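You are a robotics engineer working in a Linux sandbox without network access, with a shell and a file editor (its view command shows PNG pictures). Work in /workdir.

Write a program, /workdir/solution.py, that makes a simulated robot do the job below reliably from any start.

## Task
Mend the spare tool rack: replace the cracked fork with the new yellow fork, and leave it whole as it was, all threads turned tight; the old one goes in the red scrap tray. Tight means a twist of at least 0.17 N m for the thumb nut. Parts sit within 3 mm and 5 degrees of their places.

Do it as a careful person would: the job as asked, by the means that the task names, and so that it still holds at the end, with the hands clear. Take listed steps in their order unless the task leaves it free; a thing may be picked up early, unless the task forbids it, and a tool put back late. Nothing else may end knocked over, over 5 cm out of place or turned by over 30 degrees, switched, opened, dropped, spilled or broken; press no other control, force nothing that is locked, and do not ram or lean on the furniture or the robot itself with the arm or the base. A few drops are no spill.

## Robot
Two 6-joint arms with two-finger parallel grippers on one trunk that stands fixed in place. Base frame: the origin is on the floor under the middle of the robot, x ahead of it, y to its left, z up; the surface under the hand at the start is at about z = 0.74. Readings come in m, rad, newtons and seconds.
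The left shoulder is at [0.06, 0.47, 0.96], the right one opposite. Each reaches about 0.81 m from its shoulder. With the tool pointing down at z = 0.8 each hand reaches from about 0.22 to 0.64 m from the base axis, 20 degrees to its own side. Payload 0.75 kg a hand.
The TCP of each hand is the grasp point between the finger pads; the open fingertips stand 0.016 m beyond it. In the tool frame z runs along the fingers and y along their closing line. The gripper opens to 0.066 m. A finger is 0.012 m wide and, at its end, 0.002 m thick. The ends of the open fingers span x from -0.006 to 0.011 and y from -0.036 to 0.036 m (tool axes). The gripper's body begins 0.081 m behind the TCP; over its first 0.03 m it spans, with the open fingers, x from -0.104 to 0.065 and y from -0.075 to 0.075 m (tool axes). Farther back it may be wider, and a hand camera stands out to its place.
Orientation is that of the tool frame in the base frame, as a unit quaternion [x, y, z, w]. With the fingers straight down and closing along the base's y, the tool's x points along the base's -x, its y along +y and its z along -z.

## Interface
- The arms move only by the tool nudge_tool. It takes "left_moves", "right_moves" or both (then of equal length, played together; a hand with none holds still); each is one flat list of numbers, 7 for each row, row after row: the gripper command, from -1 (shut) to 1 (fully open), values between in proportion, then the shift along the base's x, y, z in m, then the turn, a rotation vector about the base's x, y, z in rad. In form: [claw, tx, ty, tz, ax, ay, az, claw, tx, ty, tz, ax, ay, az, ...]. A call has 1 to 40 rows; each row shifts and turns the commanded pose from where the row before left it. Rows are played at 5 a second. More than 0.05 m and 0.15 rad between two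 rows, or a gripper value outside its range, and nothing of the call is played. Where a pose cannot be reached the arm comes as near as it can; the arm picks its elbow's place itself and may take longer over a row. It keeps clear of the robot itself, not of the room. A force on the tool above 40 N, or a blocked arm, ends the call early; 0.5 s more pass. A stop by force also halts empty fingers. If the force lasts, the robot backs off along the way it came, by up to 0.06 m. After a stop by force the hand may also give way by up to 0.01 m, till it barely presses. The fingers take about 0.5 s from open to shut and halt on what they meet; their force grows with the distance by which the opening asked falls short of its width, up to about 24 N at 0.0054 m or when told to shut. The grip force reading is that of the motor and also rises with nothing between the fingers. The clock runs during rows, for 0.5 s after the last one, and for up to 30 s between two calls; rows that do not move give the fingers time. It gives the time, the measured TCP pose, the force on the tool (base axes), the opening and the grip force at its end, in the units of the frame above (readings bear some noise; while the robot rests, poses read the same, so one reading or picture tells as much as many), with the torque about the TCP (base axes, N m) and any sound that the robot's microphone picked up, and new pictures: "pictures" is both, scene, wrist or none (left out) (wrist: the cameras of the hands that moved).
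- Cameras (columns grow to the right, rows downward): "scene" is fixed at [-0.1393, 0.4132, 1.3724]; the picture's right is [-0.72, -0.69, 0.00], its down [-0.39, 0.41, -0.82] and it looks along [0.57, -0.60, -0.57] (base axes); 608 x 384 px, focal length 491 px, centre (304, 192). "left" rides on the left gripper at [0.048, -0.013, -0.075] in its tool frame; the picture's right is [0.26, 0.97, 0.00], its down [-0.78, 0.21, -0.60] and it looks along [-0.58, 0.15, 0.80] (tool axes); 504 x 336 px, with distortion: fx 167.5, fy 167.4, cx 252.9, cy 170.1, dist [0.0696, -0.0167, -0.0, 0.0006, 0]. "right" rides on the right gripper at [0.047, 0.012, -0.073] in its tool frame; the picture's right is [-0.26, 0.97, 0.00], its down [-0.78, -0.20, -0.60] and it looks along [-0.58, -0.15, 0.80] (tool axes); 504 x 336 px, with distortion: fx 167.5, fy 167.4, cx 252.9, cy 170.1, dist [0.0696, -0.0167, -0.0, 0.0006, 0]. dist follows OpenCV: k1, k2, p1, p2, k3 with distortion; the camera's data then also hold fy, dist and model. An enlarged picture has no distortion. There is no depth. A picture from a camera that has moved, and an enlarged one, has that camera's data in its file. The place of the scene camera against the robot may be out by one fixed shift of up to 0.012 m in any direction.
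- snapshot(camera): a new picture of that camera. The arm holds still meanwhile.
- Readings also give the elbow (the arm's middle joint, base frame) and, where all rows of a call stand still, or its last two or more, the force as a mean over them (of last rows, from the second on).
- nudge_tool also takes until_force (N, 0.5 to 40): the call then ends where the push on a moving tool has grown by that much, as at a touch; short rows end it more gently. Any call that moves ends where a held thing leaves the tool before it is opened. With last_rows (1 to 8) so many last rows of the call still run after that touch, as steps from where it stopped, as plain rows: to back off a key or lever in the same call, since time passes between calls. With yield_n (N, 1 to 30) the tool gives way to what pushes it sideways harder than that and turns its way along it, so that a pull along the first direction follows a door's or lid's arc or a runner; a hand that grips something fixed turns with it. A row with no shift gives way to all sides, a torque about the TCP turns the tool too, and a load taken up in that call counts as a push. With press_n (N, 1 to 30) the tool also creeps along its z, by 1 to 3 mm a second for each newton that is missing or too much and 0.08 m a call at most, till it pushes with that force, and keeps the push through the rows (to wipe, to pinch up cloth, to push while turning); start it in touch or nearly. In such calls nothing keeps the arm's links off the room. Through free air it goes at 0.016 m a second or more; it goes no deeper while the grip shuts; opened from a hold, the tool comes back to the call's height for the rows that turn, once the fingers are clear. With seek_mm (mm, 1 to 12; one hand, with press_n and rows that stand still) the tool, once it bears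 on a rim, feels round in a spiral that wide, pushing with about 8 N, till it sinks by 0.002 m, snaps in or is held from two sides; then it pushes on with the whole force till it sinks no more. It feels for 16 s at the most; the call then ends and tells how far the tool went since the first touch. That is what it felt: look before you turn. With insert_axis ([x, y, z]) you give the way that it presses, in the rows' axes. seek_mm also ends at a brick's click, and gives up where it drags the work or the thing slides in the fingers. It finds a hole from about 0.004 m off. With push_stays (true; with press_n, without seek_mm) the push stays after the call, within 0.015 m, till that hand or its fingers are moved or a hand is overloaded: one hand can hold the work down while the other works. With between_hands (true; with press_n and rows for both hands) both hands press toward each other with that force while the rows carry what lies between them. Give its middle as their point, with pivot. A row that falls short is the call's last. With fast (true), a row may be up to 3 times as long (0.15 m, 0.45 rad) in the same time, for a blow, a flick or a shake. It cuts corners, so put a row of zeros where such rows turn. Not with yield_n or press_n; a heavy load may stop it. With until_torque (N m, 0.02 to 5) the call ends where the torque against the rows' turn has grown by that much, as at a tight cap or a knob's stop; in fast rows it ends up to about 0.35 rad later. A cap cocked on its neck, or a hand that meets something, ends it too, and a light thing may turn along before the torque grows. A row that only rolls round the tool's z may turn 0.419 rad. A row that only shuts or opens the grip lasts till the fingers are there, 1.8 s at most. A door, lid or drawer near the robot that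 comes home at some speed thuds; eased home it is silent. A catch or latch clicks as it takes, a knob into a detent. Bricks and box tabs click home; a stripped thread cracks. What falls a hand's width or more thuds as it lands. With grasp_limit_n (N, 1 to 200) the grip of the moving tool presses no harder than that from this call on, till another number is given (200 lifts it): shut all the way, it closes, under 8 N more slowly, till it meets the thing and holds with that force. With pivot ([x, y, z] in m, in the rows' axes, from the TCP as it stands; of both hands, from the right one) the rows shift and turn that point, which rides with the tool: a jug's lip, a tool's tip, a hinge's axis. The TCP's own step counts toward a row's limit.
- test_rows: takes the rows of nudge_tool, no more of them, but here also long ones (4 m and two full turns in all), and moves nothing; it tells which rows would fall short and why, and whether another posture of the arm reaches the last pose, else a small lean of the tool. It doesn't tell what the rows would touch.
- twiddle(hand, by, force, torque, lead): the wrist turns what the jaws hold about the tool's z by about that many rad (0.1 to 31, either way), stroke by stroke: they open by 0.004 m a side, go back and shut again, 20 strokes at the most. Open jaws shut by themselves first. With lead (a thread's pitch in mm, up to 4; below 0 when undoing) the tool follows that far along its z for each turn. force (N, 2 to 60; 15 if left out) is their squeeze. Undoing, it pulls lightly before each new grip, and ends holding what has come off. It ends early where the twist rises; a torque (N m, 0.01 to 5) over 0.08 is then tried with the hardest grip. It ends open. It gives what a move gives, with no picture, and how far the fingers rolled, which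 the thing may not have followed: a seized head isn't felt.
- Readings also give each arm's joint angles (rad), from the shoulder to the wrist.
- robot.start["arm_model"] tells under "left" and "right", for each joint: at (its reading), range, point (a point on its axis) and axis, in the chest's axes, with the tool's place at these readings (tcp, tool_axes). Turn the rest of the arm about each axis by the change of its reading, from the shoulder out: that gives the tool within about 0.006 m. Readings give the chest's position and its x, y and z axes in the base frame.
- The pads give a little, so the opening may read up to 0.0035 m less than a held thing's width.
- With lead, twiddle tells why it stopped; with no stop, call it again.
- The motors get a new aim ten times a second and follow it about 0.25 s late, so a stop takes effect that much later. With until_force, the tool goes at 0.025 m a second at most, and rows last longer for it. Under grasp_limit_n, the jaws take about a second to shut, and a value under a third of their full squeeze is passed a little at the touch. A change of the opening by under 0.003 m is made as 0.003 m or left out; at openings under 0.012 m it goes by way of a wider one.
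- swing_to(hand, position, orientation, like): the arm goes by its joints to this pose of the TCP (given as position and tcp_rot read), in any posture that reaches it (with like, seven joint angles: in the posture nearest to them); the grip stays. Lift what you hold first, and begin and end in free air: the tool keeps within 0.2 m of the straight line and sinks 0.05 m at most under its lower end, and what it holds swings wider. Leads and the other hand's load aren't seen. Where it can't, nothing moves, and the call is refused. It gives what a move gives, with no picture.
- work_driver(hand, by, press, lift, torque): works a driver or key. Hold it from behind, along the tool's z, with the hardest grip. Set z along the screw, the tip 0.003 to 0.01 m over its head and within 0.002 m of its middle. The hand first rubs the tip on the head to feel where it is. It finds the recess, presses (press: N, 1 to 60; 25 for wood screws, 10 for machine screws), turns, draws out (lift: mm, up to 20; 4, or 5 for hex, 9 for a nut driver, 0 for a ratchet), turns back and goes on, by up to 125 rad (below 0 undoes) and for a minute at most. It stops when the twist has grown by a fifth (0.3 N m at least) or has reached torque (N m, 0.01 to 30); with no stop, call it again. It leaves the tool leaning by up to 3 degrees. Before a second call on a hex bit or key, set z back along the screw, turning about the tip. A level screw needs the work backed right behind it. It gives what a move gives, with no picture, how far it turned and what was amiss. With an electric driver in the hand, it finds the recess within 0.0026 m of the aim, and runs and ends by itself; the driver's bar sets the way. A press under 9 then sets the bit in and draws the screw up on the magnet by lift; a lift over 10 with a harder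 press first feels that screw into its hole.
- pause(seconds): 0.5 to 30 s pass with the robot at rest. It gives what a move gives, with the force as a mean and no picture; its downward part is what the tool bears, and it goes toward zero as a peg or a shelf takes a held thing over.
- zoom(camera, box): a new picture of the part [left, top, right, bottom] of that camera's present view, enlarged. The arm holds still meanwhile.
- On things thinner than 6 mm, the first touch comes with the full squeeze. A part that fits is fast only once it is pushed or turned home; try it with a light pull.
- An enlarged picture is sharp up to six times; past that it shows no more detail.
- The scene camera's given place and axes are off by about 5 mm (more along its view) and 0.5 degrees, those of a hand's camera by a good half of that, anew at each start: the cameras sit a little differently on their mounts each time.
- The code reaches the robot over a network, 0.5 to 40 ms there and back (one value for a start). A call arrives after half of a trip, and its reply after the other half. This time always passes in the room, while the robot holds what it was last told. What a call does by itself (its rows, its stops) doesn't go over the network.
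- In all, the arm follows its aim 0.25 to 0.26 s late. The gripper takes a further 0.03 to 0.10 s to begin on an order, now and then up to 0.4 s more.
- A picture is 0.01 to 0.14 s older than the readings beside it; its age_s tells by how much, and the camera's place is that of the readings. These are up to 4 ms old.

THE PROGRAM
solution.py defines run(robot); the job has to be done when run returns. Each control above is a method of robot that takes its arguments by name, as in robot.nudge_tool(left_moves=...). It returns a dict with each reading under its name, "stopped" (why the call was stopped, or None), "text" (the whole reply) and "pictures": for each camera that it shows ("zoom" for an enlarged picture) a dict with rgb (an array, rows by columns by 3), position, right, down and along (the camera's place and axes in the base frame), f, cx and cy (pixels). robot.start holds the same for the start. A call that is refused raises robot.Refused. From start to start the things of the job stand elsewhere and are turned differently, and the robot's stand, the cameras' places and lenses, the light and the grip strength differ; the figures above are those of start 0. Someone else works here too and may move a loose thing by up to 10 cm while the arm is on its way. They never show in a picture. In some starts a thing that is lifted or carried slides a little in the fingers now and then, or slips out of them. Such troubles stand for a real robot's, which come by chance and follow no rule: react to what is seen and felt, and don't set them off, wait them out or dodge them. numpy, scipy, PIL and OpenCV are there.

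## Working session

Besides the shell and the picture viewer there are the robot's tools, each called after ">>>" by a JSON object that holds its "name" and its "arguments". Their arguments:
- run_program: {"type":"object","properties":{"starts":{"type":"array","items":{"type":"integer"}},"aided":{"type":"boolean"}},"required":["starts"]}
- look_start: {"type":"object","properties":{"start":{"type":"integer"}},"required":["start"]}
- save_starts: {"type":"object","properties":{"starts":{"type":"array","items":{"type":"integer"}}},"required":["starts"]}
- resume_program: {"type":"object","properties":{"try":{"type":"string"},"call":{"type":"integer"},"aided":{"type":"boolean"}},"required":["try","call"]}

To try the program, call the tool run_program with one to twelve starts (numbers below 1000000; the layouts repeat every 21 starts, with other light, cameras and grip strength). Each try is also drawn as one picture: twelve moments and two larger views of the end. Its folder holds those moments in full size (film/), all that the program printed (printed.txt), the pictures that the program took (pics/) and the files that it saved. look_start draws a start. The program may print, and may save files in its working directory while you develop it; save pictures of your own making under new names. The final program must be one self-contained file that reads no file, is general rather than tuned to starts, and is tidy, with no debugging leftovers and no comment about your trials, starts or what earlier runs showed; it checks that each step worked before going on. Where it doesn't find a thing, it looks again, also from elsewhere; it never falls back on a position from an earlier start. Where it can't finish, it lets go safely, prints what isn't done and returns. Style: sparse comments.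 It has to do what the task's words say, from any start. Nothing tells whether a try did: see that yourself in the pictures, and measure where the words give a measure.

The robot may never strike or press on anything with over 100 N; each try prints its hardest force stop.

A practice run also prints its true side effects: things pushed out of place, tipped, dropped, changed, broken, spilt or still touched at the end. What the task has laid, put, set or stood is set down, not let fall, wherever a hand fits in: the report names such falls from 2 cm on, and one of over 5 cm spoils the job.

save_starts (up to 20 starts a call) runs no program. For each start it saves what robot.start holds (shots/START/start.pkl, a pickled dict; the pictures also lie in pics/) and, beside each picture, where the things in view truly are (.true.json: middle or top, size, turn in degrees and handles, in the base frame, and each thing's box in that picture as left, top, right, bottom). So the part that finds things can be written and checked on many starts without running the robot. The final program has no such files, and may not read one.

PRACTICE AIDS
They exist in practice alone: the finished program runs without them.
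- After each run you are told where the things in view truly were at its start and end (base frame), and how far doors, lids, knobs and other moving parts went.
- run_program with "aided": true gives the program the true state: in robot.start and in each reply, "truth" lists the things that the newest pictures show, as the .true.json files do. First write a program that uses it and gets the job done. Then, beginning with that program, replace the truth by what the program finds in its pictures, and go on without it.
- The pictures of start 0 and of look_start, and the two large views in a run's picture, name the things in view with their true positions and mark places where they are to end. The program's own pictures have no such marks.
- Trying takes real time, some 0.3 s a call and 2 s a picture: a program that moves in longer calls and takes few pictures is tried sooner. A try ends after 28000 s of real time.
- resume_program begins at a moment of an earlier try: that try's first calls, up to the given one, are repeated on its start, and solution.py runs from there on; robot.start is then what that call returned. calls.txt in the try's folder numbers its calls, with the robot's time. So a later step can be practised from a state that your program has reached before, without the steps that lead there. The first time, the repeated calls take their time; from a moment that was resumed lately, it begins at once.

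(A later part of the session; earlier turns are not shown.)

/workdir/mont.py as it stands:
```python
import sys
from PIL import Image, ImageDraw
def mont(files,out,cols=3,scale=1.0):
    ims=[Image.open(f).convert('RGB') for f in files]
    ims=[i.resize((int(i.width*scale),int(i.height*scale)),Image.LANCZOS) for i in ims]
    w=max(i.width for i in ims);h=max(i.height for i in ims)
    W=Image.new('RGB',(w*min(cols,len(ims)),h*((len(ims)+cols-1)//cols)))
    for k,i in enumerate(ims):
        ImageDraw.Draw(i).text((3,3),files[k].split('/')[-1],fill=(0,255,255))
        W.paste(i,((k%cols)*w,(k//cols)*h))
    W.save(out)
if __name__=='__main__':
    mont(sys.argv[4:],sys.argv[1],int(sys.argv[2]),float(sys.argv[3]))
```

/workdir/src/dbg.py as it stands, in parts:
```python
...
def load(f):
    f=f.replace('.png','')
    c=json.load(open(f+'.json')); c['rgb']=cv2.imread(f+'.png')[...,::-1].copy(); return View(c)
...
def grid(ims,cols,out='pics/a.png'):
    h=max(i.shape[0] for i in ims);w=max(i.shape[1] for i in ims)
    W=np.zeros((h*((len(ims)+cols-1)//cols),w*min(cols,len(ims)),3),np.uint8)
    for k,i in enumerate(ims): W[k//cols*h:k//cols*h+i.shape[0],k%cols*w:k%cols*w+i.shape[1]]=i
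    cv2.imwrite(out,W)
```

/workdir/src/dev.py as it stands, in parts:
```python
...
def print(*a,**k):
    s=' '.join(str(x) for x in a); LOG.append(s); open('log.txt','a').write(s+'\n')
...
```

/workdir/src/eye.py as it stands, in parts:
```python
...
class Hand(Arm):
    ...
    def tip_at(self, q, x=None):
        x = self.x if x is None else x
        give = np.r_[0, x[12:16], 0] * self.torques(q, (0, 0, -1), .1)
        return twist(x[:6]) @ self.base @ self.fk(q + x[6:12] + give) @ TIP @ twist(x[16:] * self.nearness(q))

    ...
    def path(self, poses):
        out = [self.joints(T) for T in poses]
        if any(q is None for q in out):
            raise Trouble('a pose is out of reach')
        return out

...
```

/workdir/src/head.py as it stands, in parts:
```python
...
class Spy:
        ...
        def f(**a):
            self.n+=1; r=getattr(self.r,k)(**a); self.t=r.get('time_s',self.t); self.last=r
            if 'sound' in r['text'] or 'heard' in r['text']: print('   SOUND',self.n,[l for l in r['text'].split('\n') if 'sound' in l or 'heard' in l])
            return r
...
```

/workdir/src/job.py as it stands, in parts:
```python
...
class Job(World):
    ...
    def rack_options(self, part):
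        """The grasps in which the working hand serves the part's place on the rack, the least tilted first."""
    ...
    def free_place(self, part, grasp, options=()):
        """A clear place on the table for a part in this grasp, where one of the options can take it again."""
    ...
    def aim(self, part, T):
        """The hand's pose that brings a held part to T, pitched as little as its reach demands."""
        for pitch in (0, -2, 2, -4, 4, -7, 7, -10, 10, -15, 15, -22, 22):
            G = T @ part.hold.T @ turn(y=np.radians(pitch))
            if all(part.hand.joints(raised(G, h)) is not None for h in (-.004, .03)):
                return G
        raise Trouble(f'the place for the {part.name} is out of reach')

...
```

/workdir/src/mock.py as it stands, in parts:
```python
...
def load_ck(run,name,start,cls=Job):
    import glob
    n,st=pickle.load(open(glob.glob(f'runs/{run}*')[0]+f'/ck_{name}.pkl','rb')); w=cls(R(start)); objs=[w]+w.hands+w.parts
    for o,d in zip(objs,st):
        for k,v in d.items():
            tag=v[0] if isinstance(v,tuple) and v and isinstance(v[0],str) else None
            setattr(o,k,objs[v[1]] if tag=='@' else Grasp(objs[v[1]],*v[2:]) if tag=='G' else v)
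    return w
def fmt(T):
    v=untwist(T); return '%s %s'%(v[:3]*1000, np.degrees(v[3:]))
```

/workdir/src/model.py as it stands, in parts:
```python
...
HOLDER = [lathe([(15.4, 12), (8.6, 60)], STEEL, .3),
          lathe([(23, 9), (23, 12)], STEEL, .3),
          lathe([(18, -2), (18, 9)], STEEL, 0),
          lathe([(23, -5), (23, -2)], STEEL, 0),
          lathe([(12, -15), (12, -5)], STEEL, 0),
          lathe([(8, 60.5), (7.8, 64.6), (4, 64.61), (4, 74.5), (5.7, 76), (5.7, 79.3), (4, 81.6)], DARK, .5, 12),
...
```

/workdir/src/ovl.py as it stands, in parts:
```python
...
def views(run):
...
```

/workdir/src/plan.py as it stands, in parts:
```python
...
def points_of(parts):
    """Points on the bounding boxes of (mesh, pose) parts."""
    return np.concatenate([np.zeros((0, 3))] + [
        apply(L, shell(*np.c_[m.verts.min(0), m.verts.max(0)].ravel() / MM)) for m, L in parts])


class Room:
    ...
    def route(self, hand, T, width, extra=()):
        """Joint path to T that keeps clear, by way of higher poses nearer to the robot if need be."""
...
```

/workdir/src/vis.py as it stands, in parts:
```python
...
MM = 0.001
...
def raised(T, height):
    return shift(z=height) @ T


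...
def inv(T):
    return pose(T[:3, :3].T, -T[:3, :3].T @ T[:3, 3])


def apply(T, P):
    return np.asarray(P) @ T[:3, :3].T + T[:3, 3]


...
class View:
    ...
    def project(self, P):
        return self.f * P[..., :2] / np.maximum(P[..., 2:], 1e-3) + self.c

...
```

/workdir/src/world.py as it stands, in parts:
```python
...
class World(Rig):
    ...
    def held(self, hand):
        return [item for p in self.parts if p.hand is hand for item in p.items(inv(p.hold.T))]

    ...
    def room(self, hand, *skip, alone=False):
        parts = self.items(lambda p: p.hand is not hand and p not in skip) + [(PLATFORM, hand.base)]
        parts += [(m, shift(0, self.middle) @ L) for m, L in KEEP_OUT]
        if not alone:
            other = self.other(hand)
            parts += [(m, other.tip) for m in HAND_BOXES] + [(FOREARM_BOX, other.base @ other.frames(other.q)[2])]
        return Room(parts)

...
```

```bash
cd /workdir; grep -v "^    \(look\|measure\|spot\)" runs/026_start1/log.txt | grep -v " turned \| ready " | cut -c1-170 | grep -v "^  File\|^    \|^$" | tail -150 | grep -v " twist " 
```

```text
631  1386 true      [0. 0. 0.] [0. 0. 0.] w19.4 | [ 0. 22. 24.] [0. 0. 0.] | ['[ 0. 22. 24.] yaw 37 tilt 0']
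644  1410 true      [0. 0. 0.] [0. 0. 0.] w20.0 | [ 0. 22. 24.] [0. 0. 0.] | ['[ 0. 22. 24.] yaw -24 tilt 0']
655  1426 true      [0. 0. 0.] [0. 0. 0.] w20.8 | [ 0. 22. 24.] [0. 0. 0.] | ['[ 0. 22. 24.] yaw -25 tilt 0']
=== start_nut_thumb call 659 t 1431
682  1474 down      [ 1.7 -0.9  0.1] [-0.3 -0.4 -0.5] w33.8 | [-202.9  117.8  -97.9] [ -0.    0.  100.5] | ['[-200.  117.  -98.] yaw 93 tilt 0']
687  1479 lift      [ 1.  -1.3  1. ] [-0.4 -0.3 -0.4] w19.4
688  1479 held      [1.5 0.4 0.6] [-0.2 -0.5 -0.5] w19.4 | [-202.1  117.2  -85.2] [ -0.6  -0.1 100. ] | ['[-200.  117.  -85.] yaw 92 tilt 0']
708  1514 over      [-0.4  1.3  2.8] [ 0.3  0.1 -0.4] w19.4 | [ -0.4 -20.7  41.8] [  0.2   0.3 -60.7] | ['[ -1. -20.  44.] yaw -68 tilt 1']
714  1522 probe     [  0.1  -0.5 -11.6] [ 0.1  0.  -0.3] w19.4 | [  0.1 -22.5  27.4] [  0.1   0.1 -60.6] | ['[  0. -22.  30.] yaw -68 tilt 0']
717  1527 pulled    [-0.5  0.2  0.9] [ 0.6 -0.2 -0.4] w19.4 | [ -1.6 -23.2  28.7] [ -0.1  -2.3 178.3] | ['[  0. -22.  30.] yaw 171 tilt 0']
719  1529 pulled    [-0.3  0.3  1.6] [ 0.9 -0.5 -0.7] w19.4 | [ -1.4 -23.2  29.5] [ -0.7  -2.7 178. ] | ['[  0. -22.  30.] yaw 171 tilt 0']
=== tighten_thumb call 724 t 1534
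809  1744 true      [0. 0. 0.] [0. 0. 0.] w19.4 | [  0. -22.  24.] [0. 0. 0.] | ['[  0. -22.  25.] yaw -8 tilt 0']
837  1787 true      [0. 0. 0.] [0. 0. 0.] w19.4 | [  0. -22.  24.] [0. 0. 0.] | ['[  0. -22.  25.] yaw 171 tilt 0']
866  1831 true      [0. 0. 0.] [0. 0. 0.] w19.4 | [  0. -22.  24.] [0. 0. 0.] | ['[  0. -22.  24.] yaw -9 tilt 0']
878  1853 true      [0. 0. 0.] [0. 0. 0.] w20.5 | [  0. -22.  24.] [0. 0. 0.] | ['[  0. -22.  24.] yaw -58 tilt 0']
887  1866 true      [0. 0. 0.] [0. 0. 0.] w20.8 | [  0. -22.  24.] [0. 0. 0.] | ['[  0. -22.  24.] yaw -60 tilt 0']
=== return_holder_ call 891 t 1871
896  1892 true      [ 0.2 -0.  -1.1] [ 0.7 -0.8  0.1] w28.4 | [-139.6    0.2    3.8] [ 0.7 -0.8  0.1] | ['[-141.   -1.    3.] yaw 179 tilt 174']
906  1904 true before [-0.3  0.3  0.1] [ 0.2  0.3 -0.2] w28.4 | [-107.4    0.4    5.1] [ 0.2  0.3 -0.2] | ['[-108.   -1.    4.] yaw 178 tilt 175']
908  1905 true -0.1 [-1.2  2.7  0.4] [0.2 0.2 0.4] w28.4 | [-101.3    2.7    5.4] [0.2 0.2 0.4] | ['[-102.    1.    4.] yaw 179 tilt 175']
910  1907 true -0.092 [-1.   0.9  0.1] [-0.   0.   0.3] w28.4 | [-93.    0.8   5.1] [-0.   0.   0.3] | ['[-94.   0.   4.] yaw 179 tilt 175']
912  1909 true -0.084 [2.3 0.6 1.7] [ 0.7  0.4 -0.4] w27.8 | [-81.8   0.9   6.7] [ 0.7  0.4 -0.4] | ['[-86.  -1.   5.] yaw 175 tilt 177']
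914  1910 true -0.07 [-2.2  3.1  2.9] [ 1.6  0.7 -0.1] w26.7 | [-72.5   3.5   7.9] [ 1.6  0.7 -0.1] | ['[-80.   0.   5.] yaw 172 tilt 174']
916  1913 true -0.055 [-5.8  6.1  8.3] [1.7 0.3 0.2] w20.3 | [-60.9   6.6  13.3] [1.7 0.3 0.2] | ['[-79.   0.   5.] yaw 169 tilt 173']
right hand: stopped in row 4 (right hand): the arm was blocked; the commanded pose is now the measured one
919  1915 true -0.055 [-6.3  7.   8.1] [1.5 0.1 0.6] w20.3 | [-61.4   7.4  13.1] [1.5 0.1 0.6] | ['[-79.   0.   5.] yaw 169 tilt 174']
935  1938 true before [0.2 2.  1.5] [ 0.4 -0.2  0.2] w20.0 | [-106.7    2.1    6.5] [ 0.4 -0.2  0.2] | ['[-121.   -4.   -2.] yaw 168 tilt 179']
937  1940 true -0.1 [-0.6 -0.4 -2.2] [-0.2  0.1 -0. ] w20.0 | [-100.6   -0.5    2.8] [-0.2  0.1 -0. ] | ['[-116.   -7.   -6.] yaw 168 tilt 180']
939  1942 true -0.092 [-5.6  2.1 -1.7] [0.2 0.2 0.4] w20.0 | [-97.7   2.1   3.3] [0.2 0.2 0.4] | ['[-112.   -4.   -5.] yaw 169 tilt 179']
941  1944 true -0.084 [ 2.1 -0.7  1.5] [ 0.9  0.3 -0.7] w19.2 | [-82.   -0.4   6.5] [ 0.9  0.3 -0.7] | ['[-107.   -3.   -3.] yaw 158 tilt 165']
943  1946 true -0.07 [ 4.6 -2.4 -0.3] [ 2.4  1.2 -2.4] w18.1 | [-65.8  -1.5   4.7] [ 2.4  1.2 -2.4] | []
945  1947 true -0.055 [ 1.7 -0.5 -4.8] [ 2.6  1.6 -2.3] w17.5 | [-53.8   0.5   0.2] [ 2.6  1.6 -2.3] | []
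947  1949 true -0.055 [ 2.4 -0.7 -3.8] [ 3.1  2.  -2.7] w17.3 | [-53.2   0.4   1.3] [ 3.1  2.  -2.7] | []
   SOUND 950 ['heard: thud']
952  1954 true back [0. 0. 0.] [0. 0. 0.] w50.2 | [-57.   0.   4.] [0. 0. 0.] | []
=== discard_ call 953 t 1954
970  1978 down      [-0.1 -1.1 -0.2] [-0.2 -0.  -0.1] w25.1 | [-191.1 -182.3 -100.3] [   0.    -0.  -168.4] | ['[-189. -182. -101.] yaw -168 tilt 0']
973  1980 lift      [-0.2 -0.2  3.6] [ 0.  -0.1  0. ] w14.0
974  1980 held      [ 0.  -0.4  3.5] [ 0.1 -0.2  0. ] w14.0 | [-196.8 -178.7  -84.9] [   2.2   -3.  -175.9] | ['[-195. -179.  -85.] yaw -176 tilt 0']
the scrap tray is not where it should be
Traceback (most recent call last):
<run_path>.Lost: the scrap tray is not where it should be
During handling of the above exception, another exception occurred:
Traceback (most recent call last):
<run_path>.Trouble: the scrap tray is not to be seen
```

View /workdir/runs/026_start3/film.png

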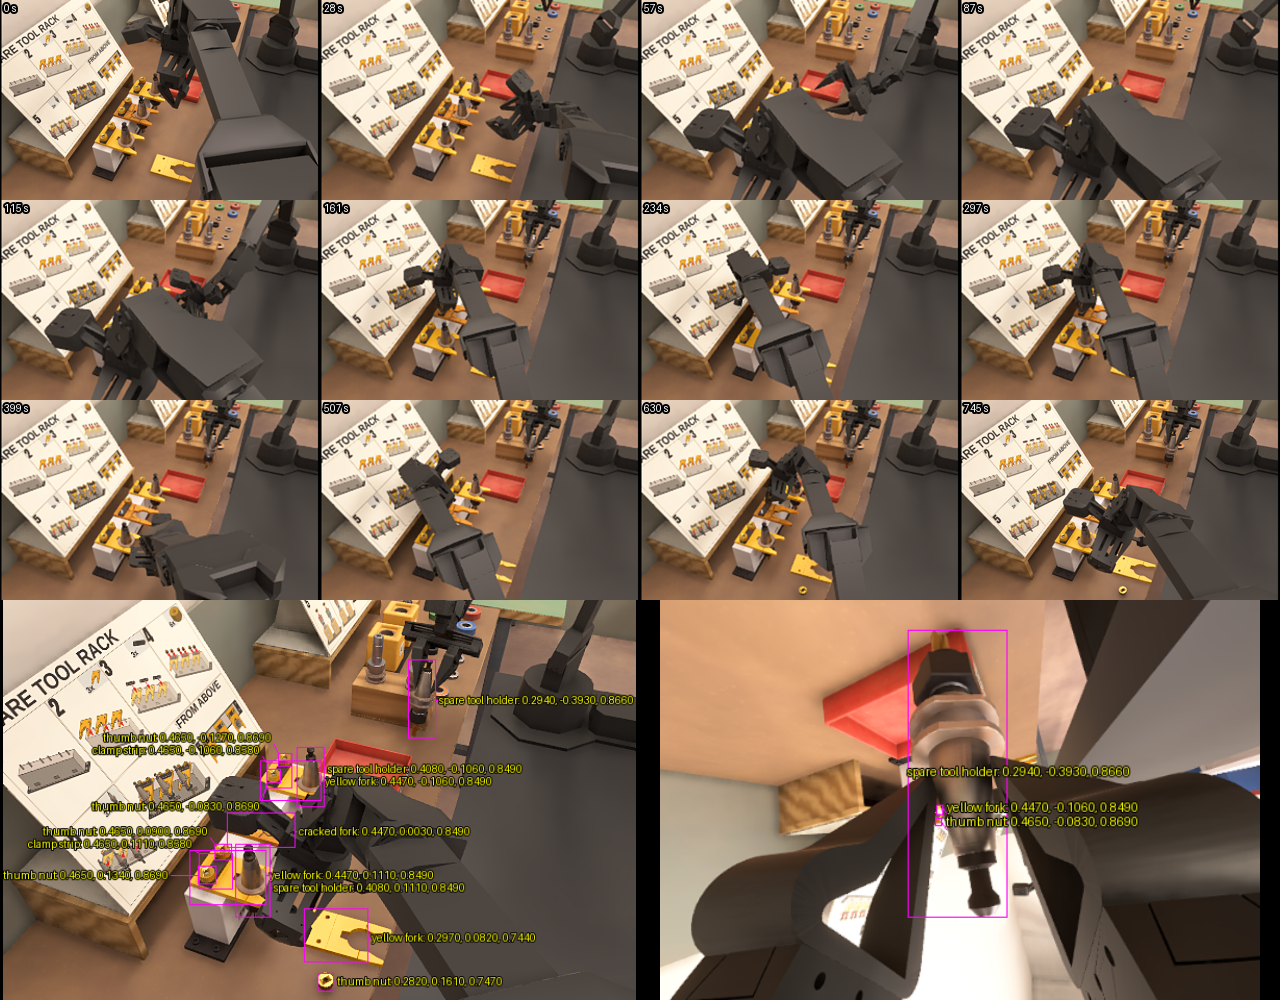

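```bash
cd /workdir; cat pic.py; ls runs/026_start9/pics | grep -E "^14[4-7]" | grep png | tr '\n' ' '; python3 pic.py 026_start9 3 0.85 1450 1456 1460 1466 1472 1477
```

```text
import sys,glob
from mont import mont
run,cols,scale=sys.argv[1],int(sys.argv[2]),float(sys.argv[3]); d=glob.glob(f'runs/{run}*')[0]
calls=[l.split() for l in open(d+'/calls.txt')]
zs=[int(c[0]) for c in calls if c[3] in('zoom',)]; fs=sorted(glob.glob(d+'/pics/*_zoom.png'),key=lambda f:int(f.split('/')[-1].split('_')[0]))
zs=zs[len(zs)-len(fs):]
pick=[min(zip(zs,fs),key=lambda p:abs(p[0]-int(n))) for n in sys.argv[4:]]
print([(z,f.split('/')[-1]) for z,f in pick]); mont([f for _,f in pick],'pics/a.png',cols,scale)
1445_right.png 1458_right.png 1470_right.png 1476_zoom.png [(1450, '1525_zoom.png'), (1455, '1530_zoom.png'), (1455, '1530_zoom.png'), (1455, '1530_zoom.png'), (1482, '1557_zoom.png'), (1482, '1557_zoom.png')]
```

View /workdir/pics/a.png

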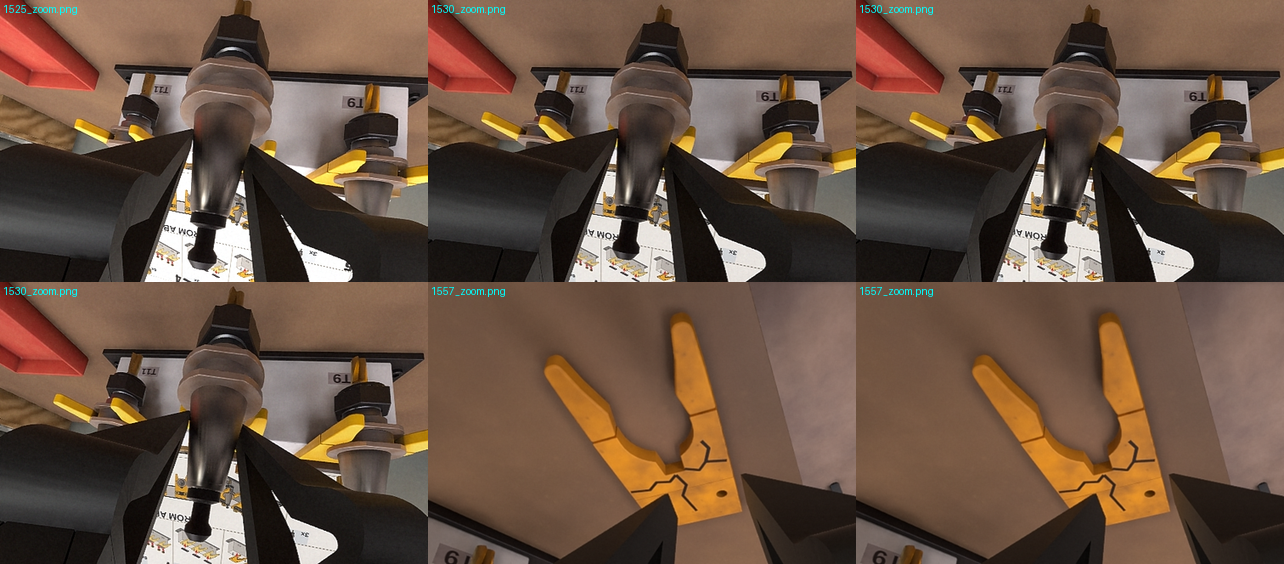

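```bash
cd /workdir; python3 - <<'EOF'
from PIL import Image
import glob
d='runs/026_start9/pics/'
print([f.split('/')[-1] for f in sorted(glob.glob(d+'15[2-5]*.png'))])
a=Image.open(d+'1526_zoom.png'); b=Image.open(d+'1531_zoom.png'); print(a.size,b.size)
W=Image.new('RGB',(1400,934))
W.paste(a.resize((700,467),Image.LANCZOS),(0,0)); W.paste(b.resize((700,467),Image.LANCZOS),(700,0))
fs=sorted(glob.glob(d+'15[3-5]*_left.png'))
c=Image.open(fs[-1]).crop((150,20,360,160)); W.paste(c.resize((700,467),Image.LANCZOS),(0,467))
c=Image.open(fs[-2]).crop((150,20,360,160)); W.paste(c.resize((700,467),Image.LANCZOS),(700,467))
W.save('pics/a.png')
EOF
```

```text
['1525_zoom.png', '1526_zoom.png', '1527_left.png', '1529_zoom.png', '1530_zoom.png', '1536_left.png', '1538_left.png', '1540_left.png', '1542_left.png', '1544_left.png', '1546_left.png', '1548_left.png', '1553_left.png', '1557_zoom.png']Traceback (most recent call last):
  File "<stdin>", line 5, in <module>
    fp = builtins.open(filename, "rb")
FileNotFoundError: [Errno 2] No such file or directory: 'runs/026_start9/pics/1531_zoom.png'
```

View /workdir/pics/a.png

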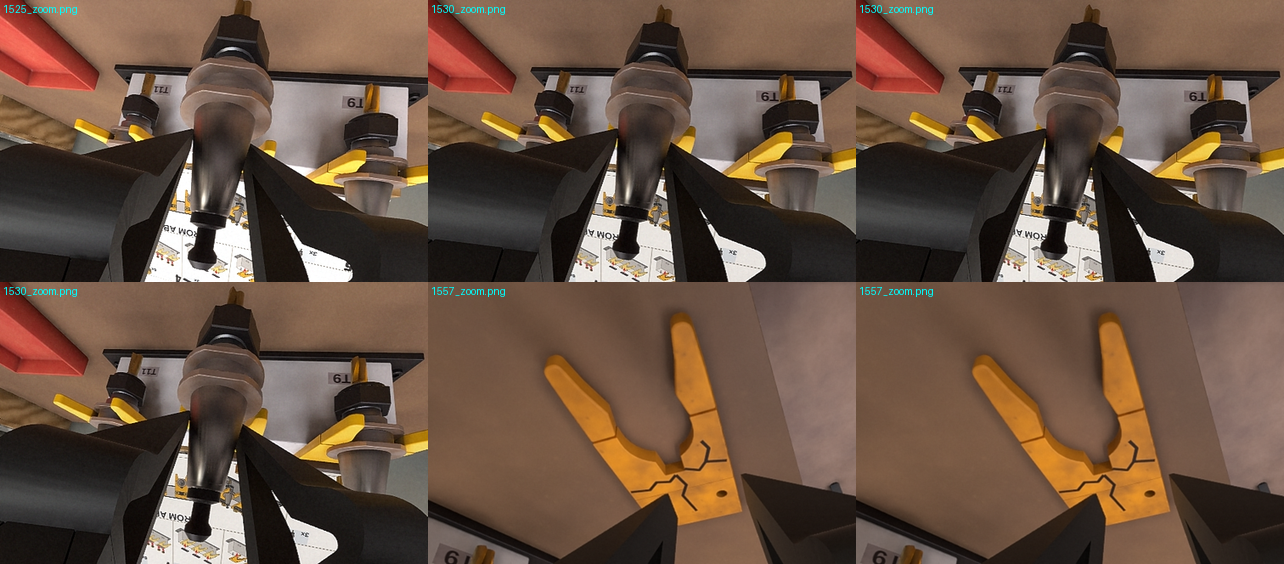

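```bash
cd /workdir; python3 - <<'EOF'
from PIL import Image
import glob
d='runs/026_start9/pics/'
a=Image.open(d+'1526_zoom.png'); print(a.size)
W=Image.new('RGB',(1400,934))
W.paste(a.crop((150,0,350,133)).resize((700,467),Image.LANCZOS),(0,0))
W.paste(Image.open(d+'1548_left.png').resize((700,467),Image.LANCZOS),(700,0))
W.paste(Image.open(d+'1553_left.png').crop((120,10,390,190)).resize((700,467),Image.LANCZOS),(0,467))
W.paste(Image.open(d+'1557_zoom.png').resize((700,467),Image.LANCZOS),(700,467))
W.save('pics/a.png')
EOF
```

```text
(504, 332)
```

View /workdir/pics/a.png

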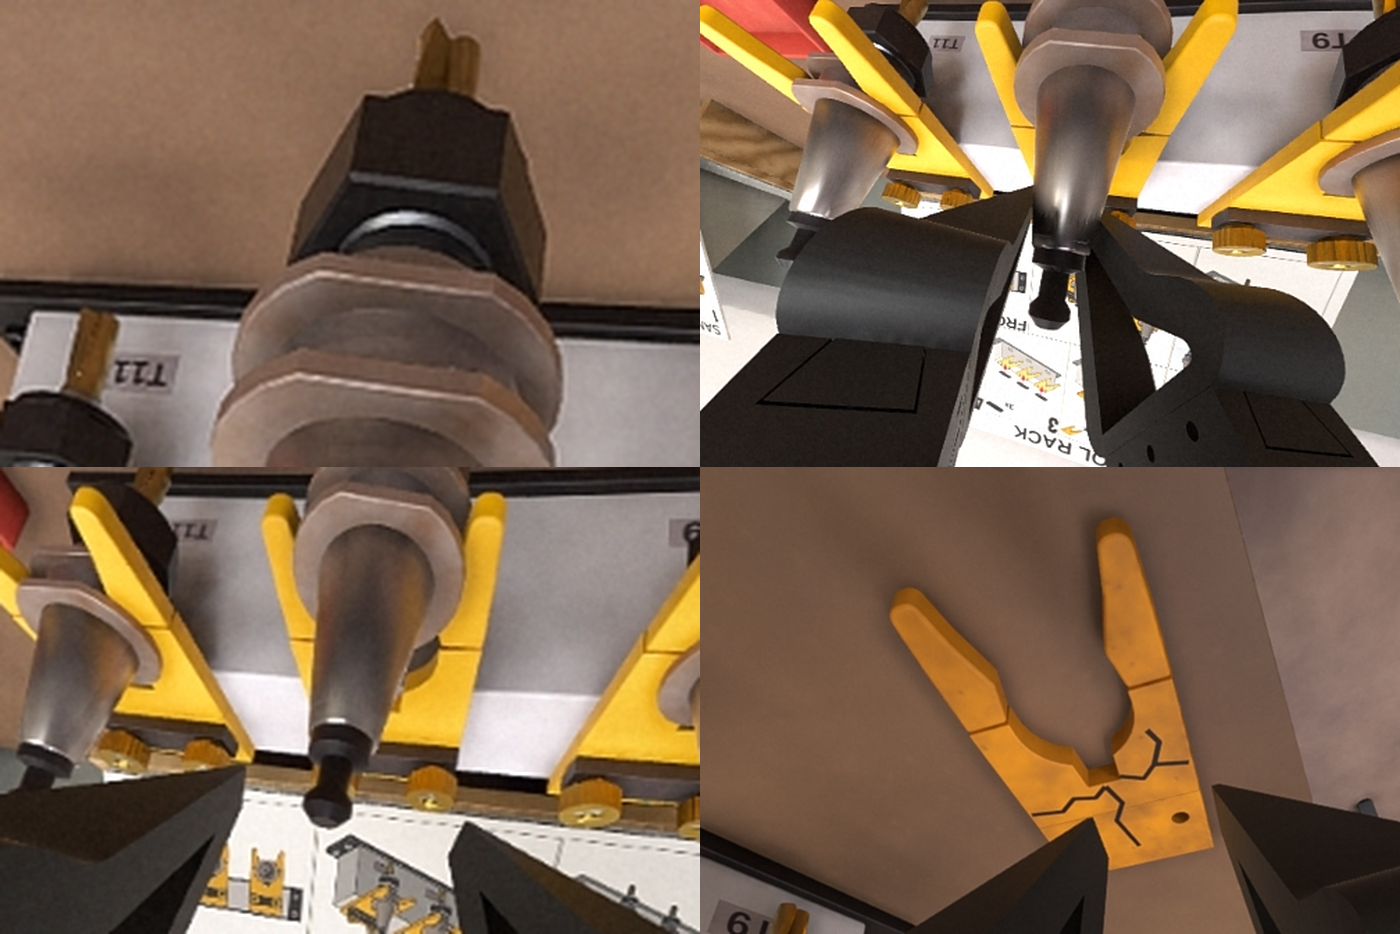

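```bash
cd /workdir; cat > /tmp/t.py <<'EOF'
import sys; sys.path.insert(0,'src')
from mock import *
w=load_ck('026_start3','225_park_thumb',3); nut=w.nuts[1]; h=nut.hand
T=w.free_place(nut,nut.hold,w.rack_options(nut)); print(fmt(T))
G=raised(w.aim(nut,T),.03); path=w.room(h).route(h,G,h.width,points_of(w.held(h)))
for k,q in enumerate(path): print(k+2,fmt(h.tip_at(q)@inv(nut.hold.T)))
print(fmt(nut.hold.T))
EOF
OMP_NUM_THREADS=1 python3 /tmp/t.py; cat runs/026_start3/printed.txt | head; grep -n "stopped\|SOUND" runs/026*/log.txt; grep -ln "left the tool" runs/*/*.txt; python3 - <<'EOF'
import json,glob
for f in sorted(glob.glob('/workdir/runs/026_start3/pics/*.json'))[-8:]:
    print(f[-22:], json.load(open(f)).get('position'))
EOF
```

```text
[-145.   -0. -105.] [  0.   0. -40.]
2 [-13.  -28.4  50.3] [-0.8  2.9 -2. ]
3 [-24.5 -31.1  50.6] [-0.8  3.  -1.9]
4 [-36.  -33.3  50.8] [-0.8  3.1 -1.9]
5 [-47.7 -35.1  51. ] [-0.8  3.1 -1.9]
6 [-59.4 -36.3  51.2] [-0.8  3.1 -1.9]
7 [-71.1 -37.1  51.3] [-0.8  3.1 -1.9]
8 [-82.8 -37.3  51.3] [-0.8  3.1 -1.8]
9 [-94.5 -37.   51.3] [-0.8  3.1 -1.9]
10 [-106.1  -36.3   51.2] [-0.8  3.1 -1.9]
11 [-117.7  -35.    51.1] [-0.8  3.1 -1.9]
12 [-129.3  -33.3   50.9] [-0.8  3.  -1.9]
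13 [-140.7  -31.1   50.6] [-0.8  3.  -1.9]
14 [-152.1  -28.4   50.3] [-0.8  2.9 -2. ]
15 [-163.2  -25.2   49.9] [-0.8  2.9 -2. ]
16 [-158.9  -24.8   43.1] [-0.7  2.2 -5. ]
17 [-155.3  -24.1   36.3] [-0.6  1.7 -7.9]
18 [-152.4  -23.1   29.5] [ -0.5   1.2 -11. ]
19 [-150.3  -21.8   22.7] [ -0.4   0.8 -14.1]
20 [-149.   -20.3   15.8] [ -0.3   0.4 -17.2]
21 [-148.5  -18.5    9. ] [ -0.1   0.1 -20.4]
22 [-148.9  -16.3    2.1] [ -0.   -0.1 -23.6]
23 [-150.   -13.8   -4.8] [  0.   -0.2 -26.8]
24 [-152.1  -10.9  -11.6] [  0.1  -0.3 -30.1]
25 [-155.    -7.7  -18.4] [  0.1  -0.3 -33.4]
26 [-158.9   -4.   -25.1] [  0.1  -0.2 -36.7]
27 [-163.6   -0.   -31.8] [ -0.  -0. -40.]
28 [-154.4   -0.1  -31.8] [  0.   0. -40.]
29 [-145.    -0.   -31.8] [ -0.  -0. -40.]
30 [-144.3   -0.3  -46. ] [  0.   -0.1 -39.9]
31 [-144.3   -0.3  -60.4] [  0.   -0.1 -39.9]
32 [-145.   -0.  -75.] [ -0.  -0. -40.]
[ 2.6  2.5 11.8] [-19.4 144.   -0.5]
Trouble('the thumb nut is not to be seen') | cpu 71
runs/026_start1/log.txt:19:right hand: stopped in row 7 (right hand): the force on the tool passed its limit at 40 N (the readings are from after the stop); the commanded pose is now the measured one
runs/026_start1/log.txt:20:right hand: stopped in row 7 (right hand): the force on the tool passed its limit at 40 N (the readings are from after the stop); the commanded pose is now the measured one
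runs/026_start1/log.txt:594:right hand: stopped in row 4 (right hand): the arm was blocked; the commanded pose is now the measured one
runs/026_start1/log.txt:605:   SOUND 950 ['heard: thud']
runs/026_start3/log.txt:109:   SOUND 226 ['heard: thud, thud']
runs/026_start3/log.txt:110:left hand: stopped in row 18 (left hand): the held thing left the tool; the commanded pose is now the measured one
runs/010_start1/printed.txt
runs/014_start1/printed.txt
runs/017_start1/printed.txt
runs/020_start1/log.txt
runs/025_start1/log.txt
runs/026_start3/log.txt
rt3/pics/181_zoom.json [0.4003, 0.0506, 0.9396]
rt3/pics/264_left.json [0.3911, -0.0407, 0.9433]
rt3/pics/267_zoom.json [0.3896, -0.0411, 0.961]
rt3/pics/268_left.json [0.3897, -0.0411, 0.961]
rt3/pics/273_zoom.json [0.2245, -0.0056, 1.0458]
rt3/pics/276_zoom.json [0.2446, -0.0048, 1.0219]
rt3/pics/280_zoom.json [0.2208, 0.1957, 1.0385]
rt3/pics/283_zoom.json [0.2404, 0.1953, 1.021]
```

```bash
cd /workdir; sed -n 1,40p runs/026_start1/log.txt | cut -c1-170; sed -n 20,45p runs/026_start1/calls.txt | tr '\n' ';'; grep -n "left the tool" runs/0{10,14,17}*/printed.txt runs/02[05]*/log.txt | cut -c1-200
```

```text
    look 8 0.71 [-9.   2.5 -5.5] [ 0.8  1.4 -0.7]
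    look 11 0.67 [-2.5 -0.1 -2.8] [ 0.1 -0.   0.1]
    look 13 0.72 [-0.8 -0.1 -0.2] [ 0.1  0.1 -0.2]
    look 15 0.85 [0.4 0.9 0.1] [ 0.1 -0.  -0.1]
    look 17 0.76 [ 0.1  0.3 -0.3] [ 0.   0.2 -0.2]
    look 23 0.76 [ 0.1 -1.9 -1.3] [2.  0.3 1.4]
    look 25 0.77 [ 0.6  0.2 -0.3] [0.  0.2 0. ]
    look 27 0.80 [0.8 0.1 0.7] [0.1 0.1 0. ]
    look 29 0.78 [0.6 0.2 0.3] [ 0.2 -0.1  0. ]
    look 31 0.73 [ 0.6 -0.   0.7] [ 0.1 -0.   0.1]
    spot 35 new fork [-111.5  207.4 -105. ] [  -0.    -0.  -127.6]
    spot 35 scrap tray [-114.2 -296.  -105. ] [ 0.  0. 91.]
=== stage_new call 35 t 88
=== pull_holder_ call 35 t 88
    look 39 0.78 [0.5 0.  0.6] [0.1 0.  0.1]
    look 41 0.64 [-0.  -0.1  0.1] [ 0.1 -0.   0. ]
 49   119 pull 0    [-28.8   0.4   0.2] [ 0.1 -0.2  0.4] w29.7
 50   122 out       [-86.5  -4.3 -23.4] [-2.   0.7 -0.2] w29.4 | [-144.1   -3.9  -19.3] [-2.   0.7 -0.2] | ['[-144.   -5.  -20.] yaw 179 tilt 178']
right hand: stopped in row 7 (right hand): the force on the tool passed its limit at 40 N (the readings are from after the stop); the commanded pose is now the measured o
right hand: stopped in row 7 (right hand): the force on the tool passed its limit at 40 N (the readings are from after the stop); the commanded pose is now the measured o
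 57   141 parked    [ 0.6 -1.9  0.3] [ 0.2 -0.1 -0.4] w29.4 | [-169.3 -401.8   29.3] [ 0.2 -0.1 -0.4] | ['[-168. -403.   27.] yaw 179 tilt 178']
=== unscrew_thumb call 58 t 141
 58   141 plan (4, np.float64(-30.0), 90.0, np.float64(0.0)) [0. 0. 0.] [0. 0. 0.] w65.9
    look 61 0.72 [0.3 0.8 0.8] [-0.   0.1 -0.1]
    look 68 0.72 [-0.1  0.6  0.2] [ 0.   0.  -0.1]
    measure 69 thumb nut 0.90 [-0.1 -0.  -1.4] [ 0. -0. -0.]
 78   174 ready     [ 0.2  1.  -0.7] [ 0.2 -0.3  0. ] w34.0
 79   180 turned    [-2.3 -1.9 -1.4] [-0.1  0.5 -0.1] w19.2
 83   193 ready     [1.8 0.  5. ] [-0.3 -0.8 -0.2] w34.3
 84   199 turned    [-2.3 -2.5  4.5] [-0.8  0.1  0.2] w19.2
 85   207 ready     [ 0.1  0.7 -0.6] [0.  0.  0.1] w34.3
 86   213 turned    [-2.3 -2.2 -1. ] [-0.4  0.5 -0.1] w19.2
 87   221 ready     [-0.8 -0.4  0.8] [-0.1 -0.2  0.5] w34.3
 88   227 turned    [-1.5 -0.9  0.3] [-0.2  0.4  0.3] w19.4
 89   235 ready     [-0.3 -0.1  0.2] [0.1 0.1 0.2] w34.6
 90   241 turned    [-1.7 -1.2 -0.1] [-0.3  0.6  0.4] w19.4
 91   249 ready     [-0.4 -0.1 -0.4] [-0.1 -0.   0.3] w34.6
 92   255 turned    [-1.6 -1.2 -0.5] [-0.3  0.5  0.3] w19.4
 96   268 ready     [ 0.6 -0.5 -0.8] [-0.1 -0.2  0.1] w34.6
 97   274 turned    [-2.  -1.4 -1. ] [-0.1  0.6  0.4] w19.4
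20 52.7 s zoom;21 52.8 s zoom;22 58.0 s nudge_tool;23 58.0 s zoom;24 62.4 s nudge_tool;25 62.4 s zoom;26 66.1 s nudge_tool;27 66.1 s zoom;28 70.5 s nudge_tool;29 70.5 s zoom;30 74.9 s nudge_tool;31 75.0 s zoom;32 81.6 s nudge_tool;33 87.0 s nudge_tool;34 87.7 s nudge_tool;35 87.7 s zoom;36 94.5 s nudge_tool;37 102.9 s nudge_tool;38 103.8 s nudge_tool;39 103.8 s zoom;40 105.9 s nudge_tool;41 105.9 s zoom;42 108.3 s nudge_tool;43 109.6 s nudge_tool;44 111.0 s nudge_tool;45 112.3 s nudge_tool;runs/010_start1/printed.txt:59:   turned 0.0 0.03 [ 2.4 -2.3  1.4] [13.7  4.8 -4.2] [-0.8 -0.6 15. ] stopped in row 16 (left hand): the held thing left the tool; the commanded pose is now the measured
runs/014_start1/printed.txt:31:left hand: stopped in row 18 (left hand): the held thing left the tool; the commanded pose is now the measured one
runs/017_start1/printed.txt:33:left hand: stopped in row 5 (left hand): the held thing left the tool; the commanded pose is now the measured one
runs/020_start1/log.txt:34:left hand: stopped in row 26 (left hand): the held thing left the tool; the commanded pose is now the measured one
runs/020_start1/log.txt:69:left hand: stopped in row 4 (left hand): the held thing left the tool; the commanded pose is now the measured one
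runs/025_start1/log.txt:156:left hand: stopped in row 4 (left hand): the held thing left the tool; the commanded pose is now the measured one
runs/025_start1/log.txt:193:left hand: stopped in row 4 (left hand): the held thing left the tool; the commanded pose is now the measured one
```

View /workdir/runs/026_start1/film.png

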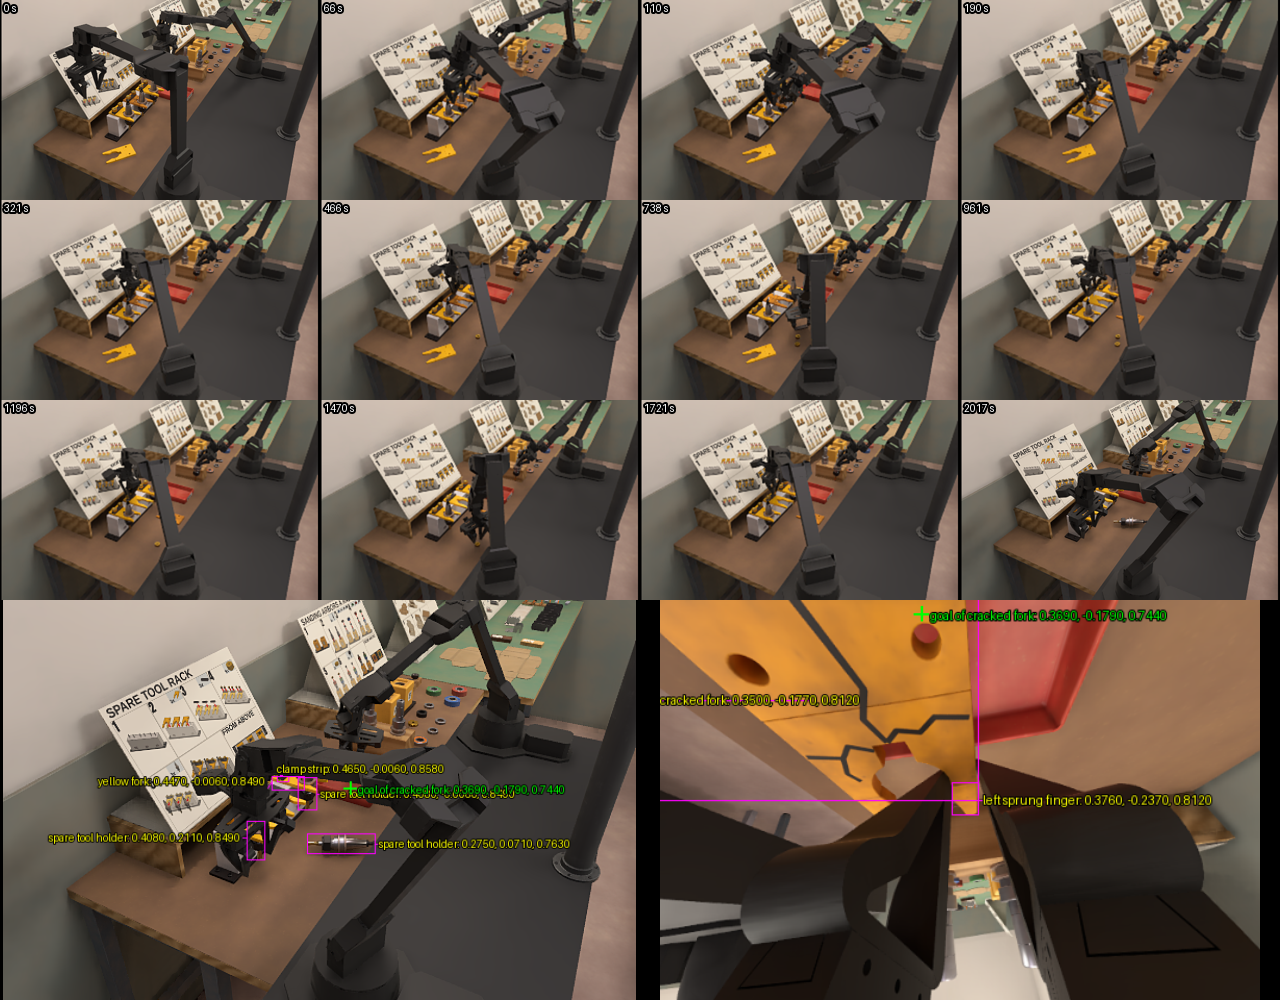

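```bash
cd /workdir; cat ov.py src/dbg.py src/ovl.py; grep -n "look 7[0-9]" runs/026_start9/log.txt; python3 ov.py 026_start9 2 1.35 74 76 1450 1455
```

```text
import sys; sys.path.insert(0,'src')
from ovl import *
get=views(sys.argv[1]); ims=[]
for n in sys.argv[4:]:
    v,C,items,tip,n=get(int(n)); im=overlay(v,C,items,float(sys.argv[3])); cv2.putText(im,str(n),(4,14),0,.5,(255,255,0)); ims.append(im)
grid(ims,int(sys.argv[2]))
import json
from model import *
def load(f):
    f=f.replace('.png','')
    c=json.load(open(f+'.json')); c['rgb']=cv2.imread(f+'.png')[...,::-1].copy(); return View(c)
def overlay(view,C,items,scale=2,alltrust=True):
    its=[(m,inv(C)@L) for m,L in items]
    tr=[m.trust for m,_ in its]
    if alltrust:
        for m,_ in its: m.trust=1
    lk=LOOKS.copy()
    o=outline(view,its,len(its),2.5)
    index,_=render(view,its)
    for (m,_),t in zip(its,tr): m.trust=t
    im=cv2.resize(view.rgb[...,::-1],None,fx=scale,fy=scale,interpolation=cv2.INTER_CUBIC).copy()
    for (m,T) in its:
        pass
    e=np.argwhere((index[:-1,:-1]!=index[1:,:-1])|(index[:-1,:-1]!=index[:-1,1:]))[::3]
    for v,u in e: im[min(int((v+1)*scale),im.shape[0]-1),min(int((u+1)*scale),im.shape[1]-1)]=(255,0,255)
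    for u,v in (view.project(o[:,:3])+.5)*scale: cv2.circle(im,(int(u),int(v)),1 if scale>1.5 else 0,(255,255,0),-1)
    return im
def grid(ims,cols,out='pics/a.png'):
    h=max(i.shape[0] for i in ims);w=max(i.shape[1] for i in ims)
    W=np.zeros((h*((len(ims)+cols-1)//cols),w*min(cols,len(ims)),3),np.uint8)
    for k,i in enumerate(ims): W[k//cols*h:k//cols*h+i.shape[0],k%cols*w:k%cols*w+i.shape[1]]=i
    cv2.imwrite(out,W)
import sys,glob,pickle
from dbg import *
def views(run):
    d=glob.glob(f'runs/{run}*')[0]; calls=[l.split() for l in open(d+'/calls.txt')]
    zs=[int(c[0]) for c in calls if c[3]=='zoom']; fs=sorted(glob.glob(d+'/pics/*_zoom.png'),key=lambda f:int(f.split('/')[-1].split('_')[0]))
    files=dict(zip(zs[len(zs)-len(fs):],fs)); cams=pickle.load(open(d+'/cams.pkl','rb'))
    def get(n):
        n=min((k for k in cams if k in files),key=lambda k:abs(k-n)); C,items,tip=cams[n]
        return load(files[n]),C,[(eval(k),L) for k,L in items],tip,n
    return get
26:    look 74 0.77 [0.4 0.2 0.2] [0.2 0.  0. ]
27:    look 76 0.65 [ 0.6  0.2 -0.1] [ 0.1 -0.   0.1]
275:    look 701 0.78 [-0.1 -0.1 -0. ] [-0.1  0.  -0.1]
279:    look 722 0.74 [-0.1 -0.3  0.3] [-0.   0.1  0. ]
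293:    look 770 0.71 [0.1 0.3 0.2] [ 0. -0. -0.]
294:    look 777 0.73 [0.1 0.1 0. ] [ 0. -0. -0.]
298:    look 799 0.69 [-0.  -0.1  0.1] [ 0.1 -0.1 -0.1]
```

View /workdir/pics/a.png

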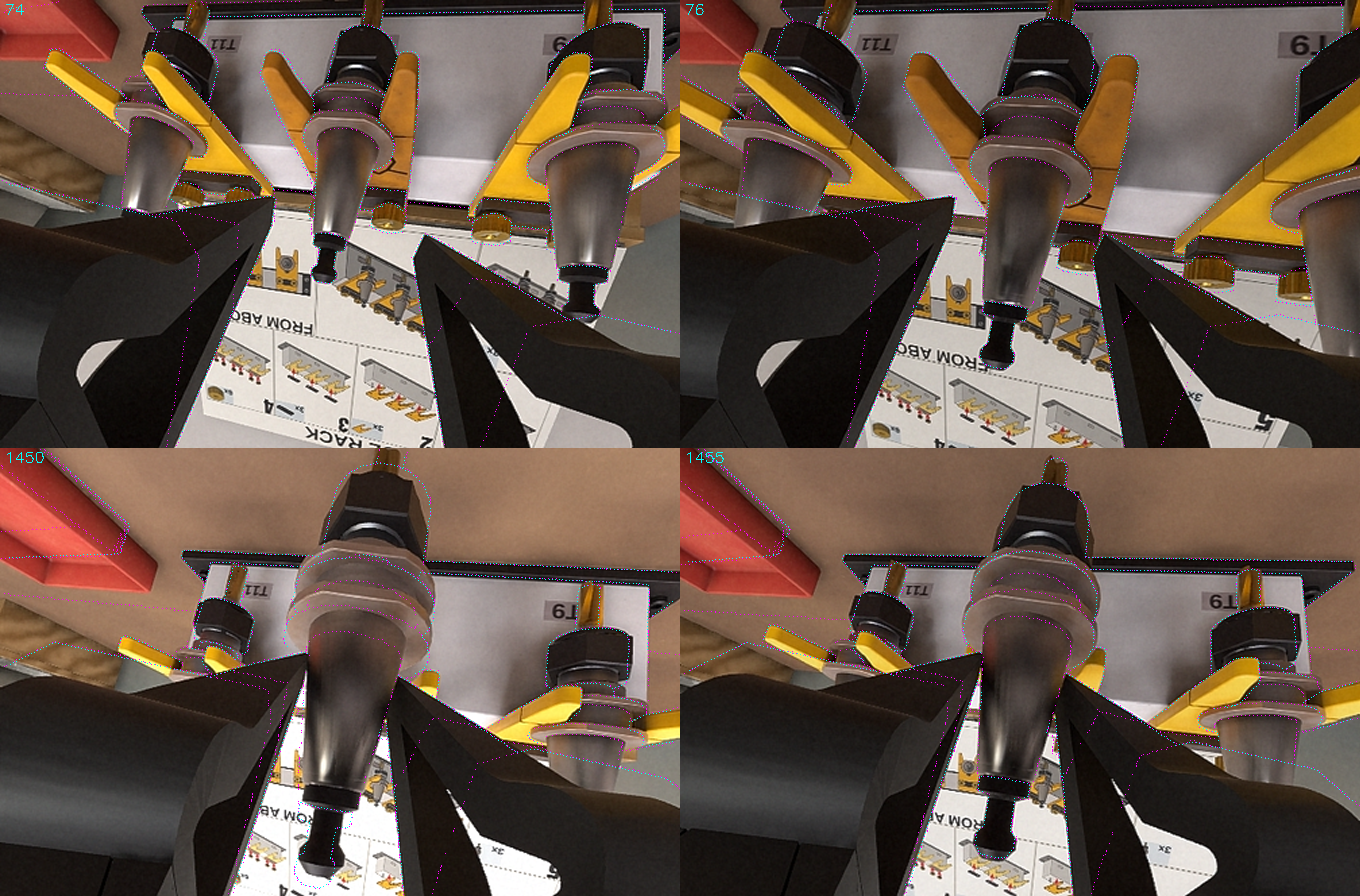

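```bash
cd /workdir; cat > /tmp/t.py <<'EOF'
import sys; sys.path.insert(0,'src')
from ovl import *
get=views('026_start9'); ims=[]
for n in (76,1455):
    v,C,items,tip,n=get(n)
    T=[L for m,L in items if m is HOLDER[0] and abs(L[1,3])<.03][0]
    for z in (12,-2,-20,-42):
        s=np.arange(-28,28,1/6); Y,X=np.meshgrid(-s,-s)
        P=apply(inv(C)@T,np.stack([X,Y,0*X+z],-1)*MM); uv=v.project(P).astype(np.float32)
        im=cv2.remap((255*(v.rgb[...,::-1]/255.)**.6).astype(np.uint8),uv[...,0],uv[...,1],cv2.INTER_CUBIC)
        for k in range(-25,26,5):
            p=int((28-k)*6); im[p,::6]=(255,255,0) if k else (0,0,255); im[::6,p]=(255,255,0) if k else (0,0,255)
        ims.append(im)
grid(ims,4)
EOF
python3 /tmp/t.py
```

```text
(no output)
```

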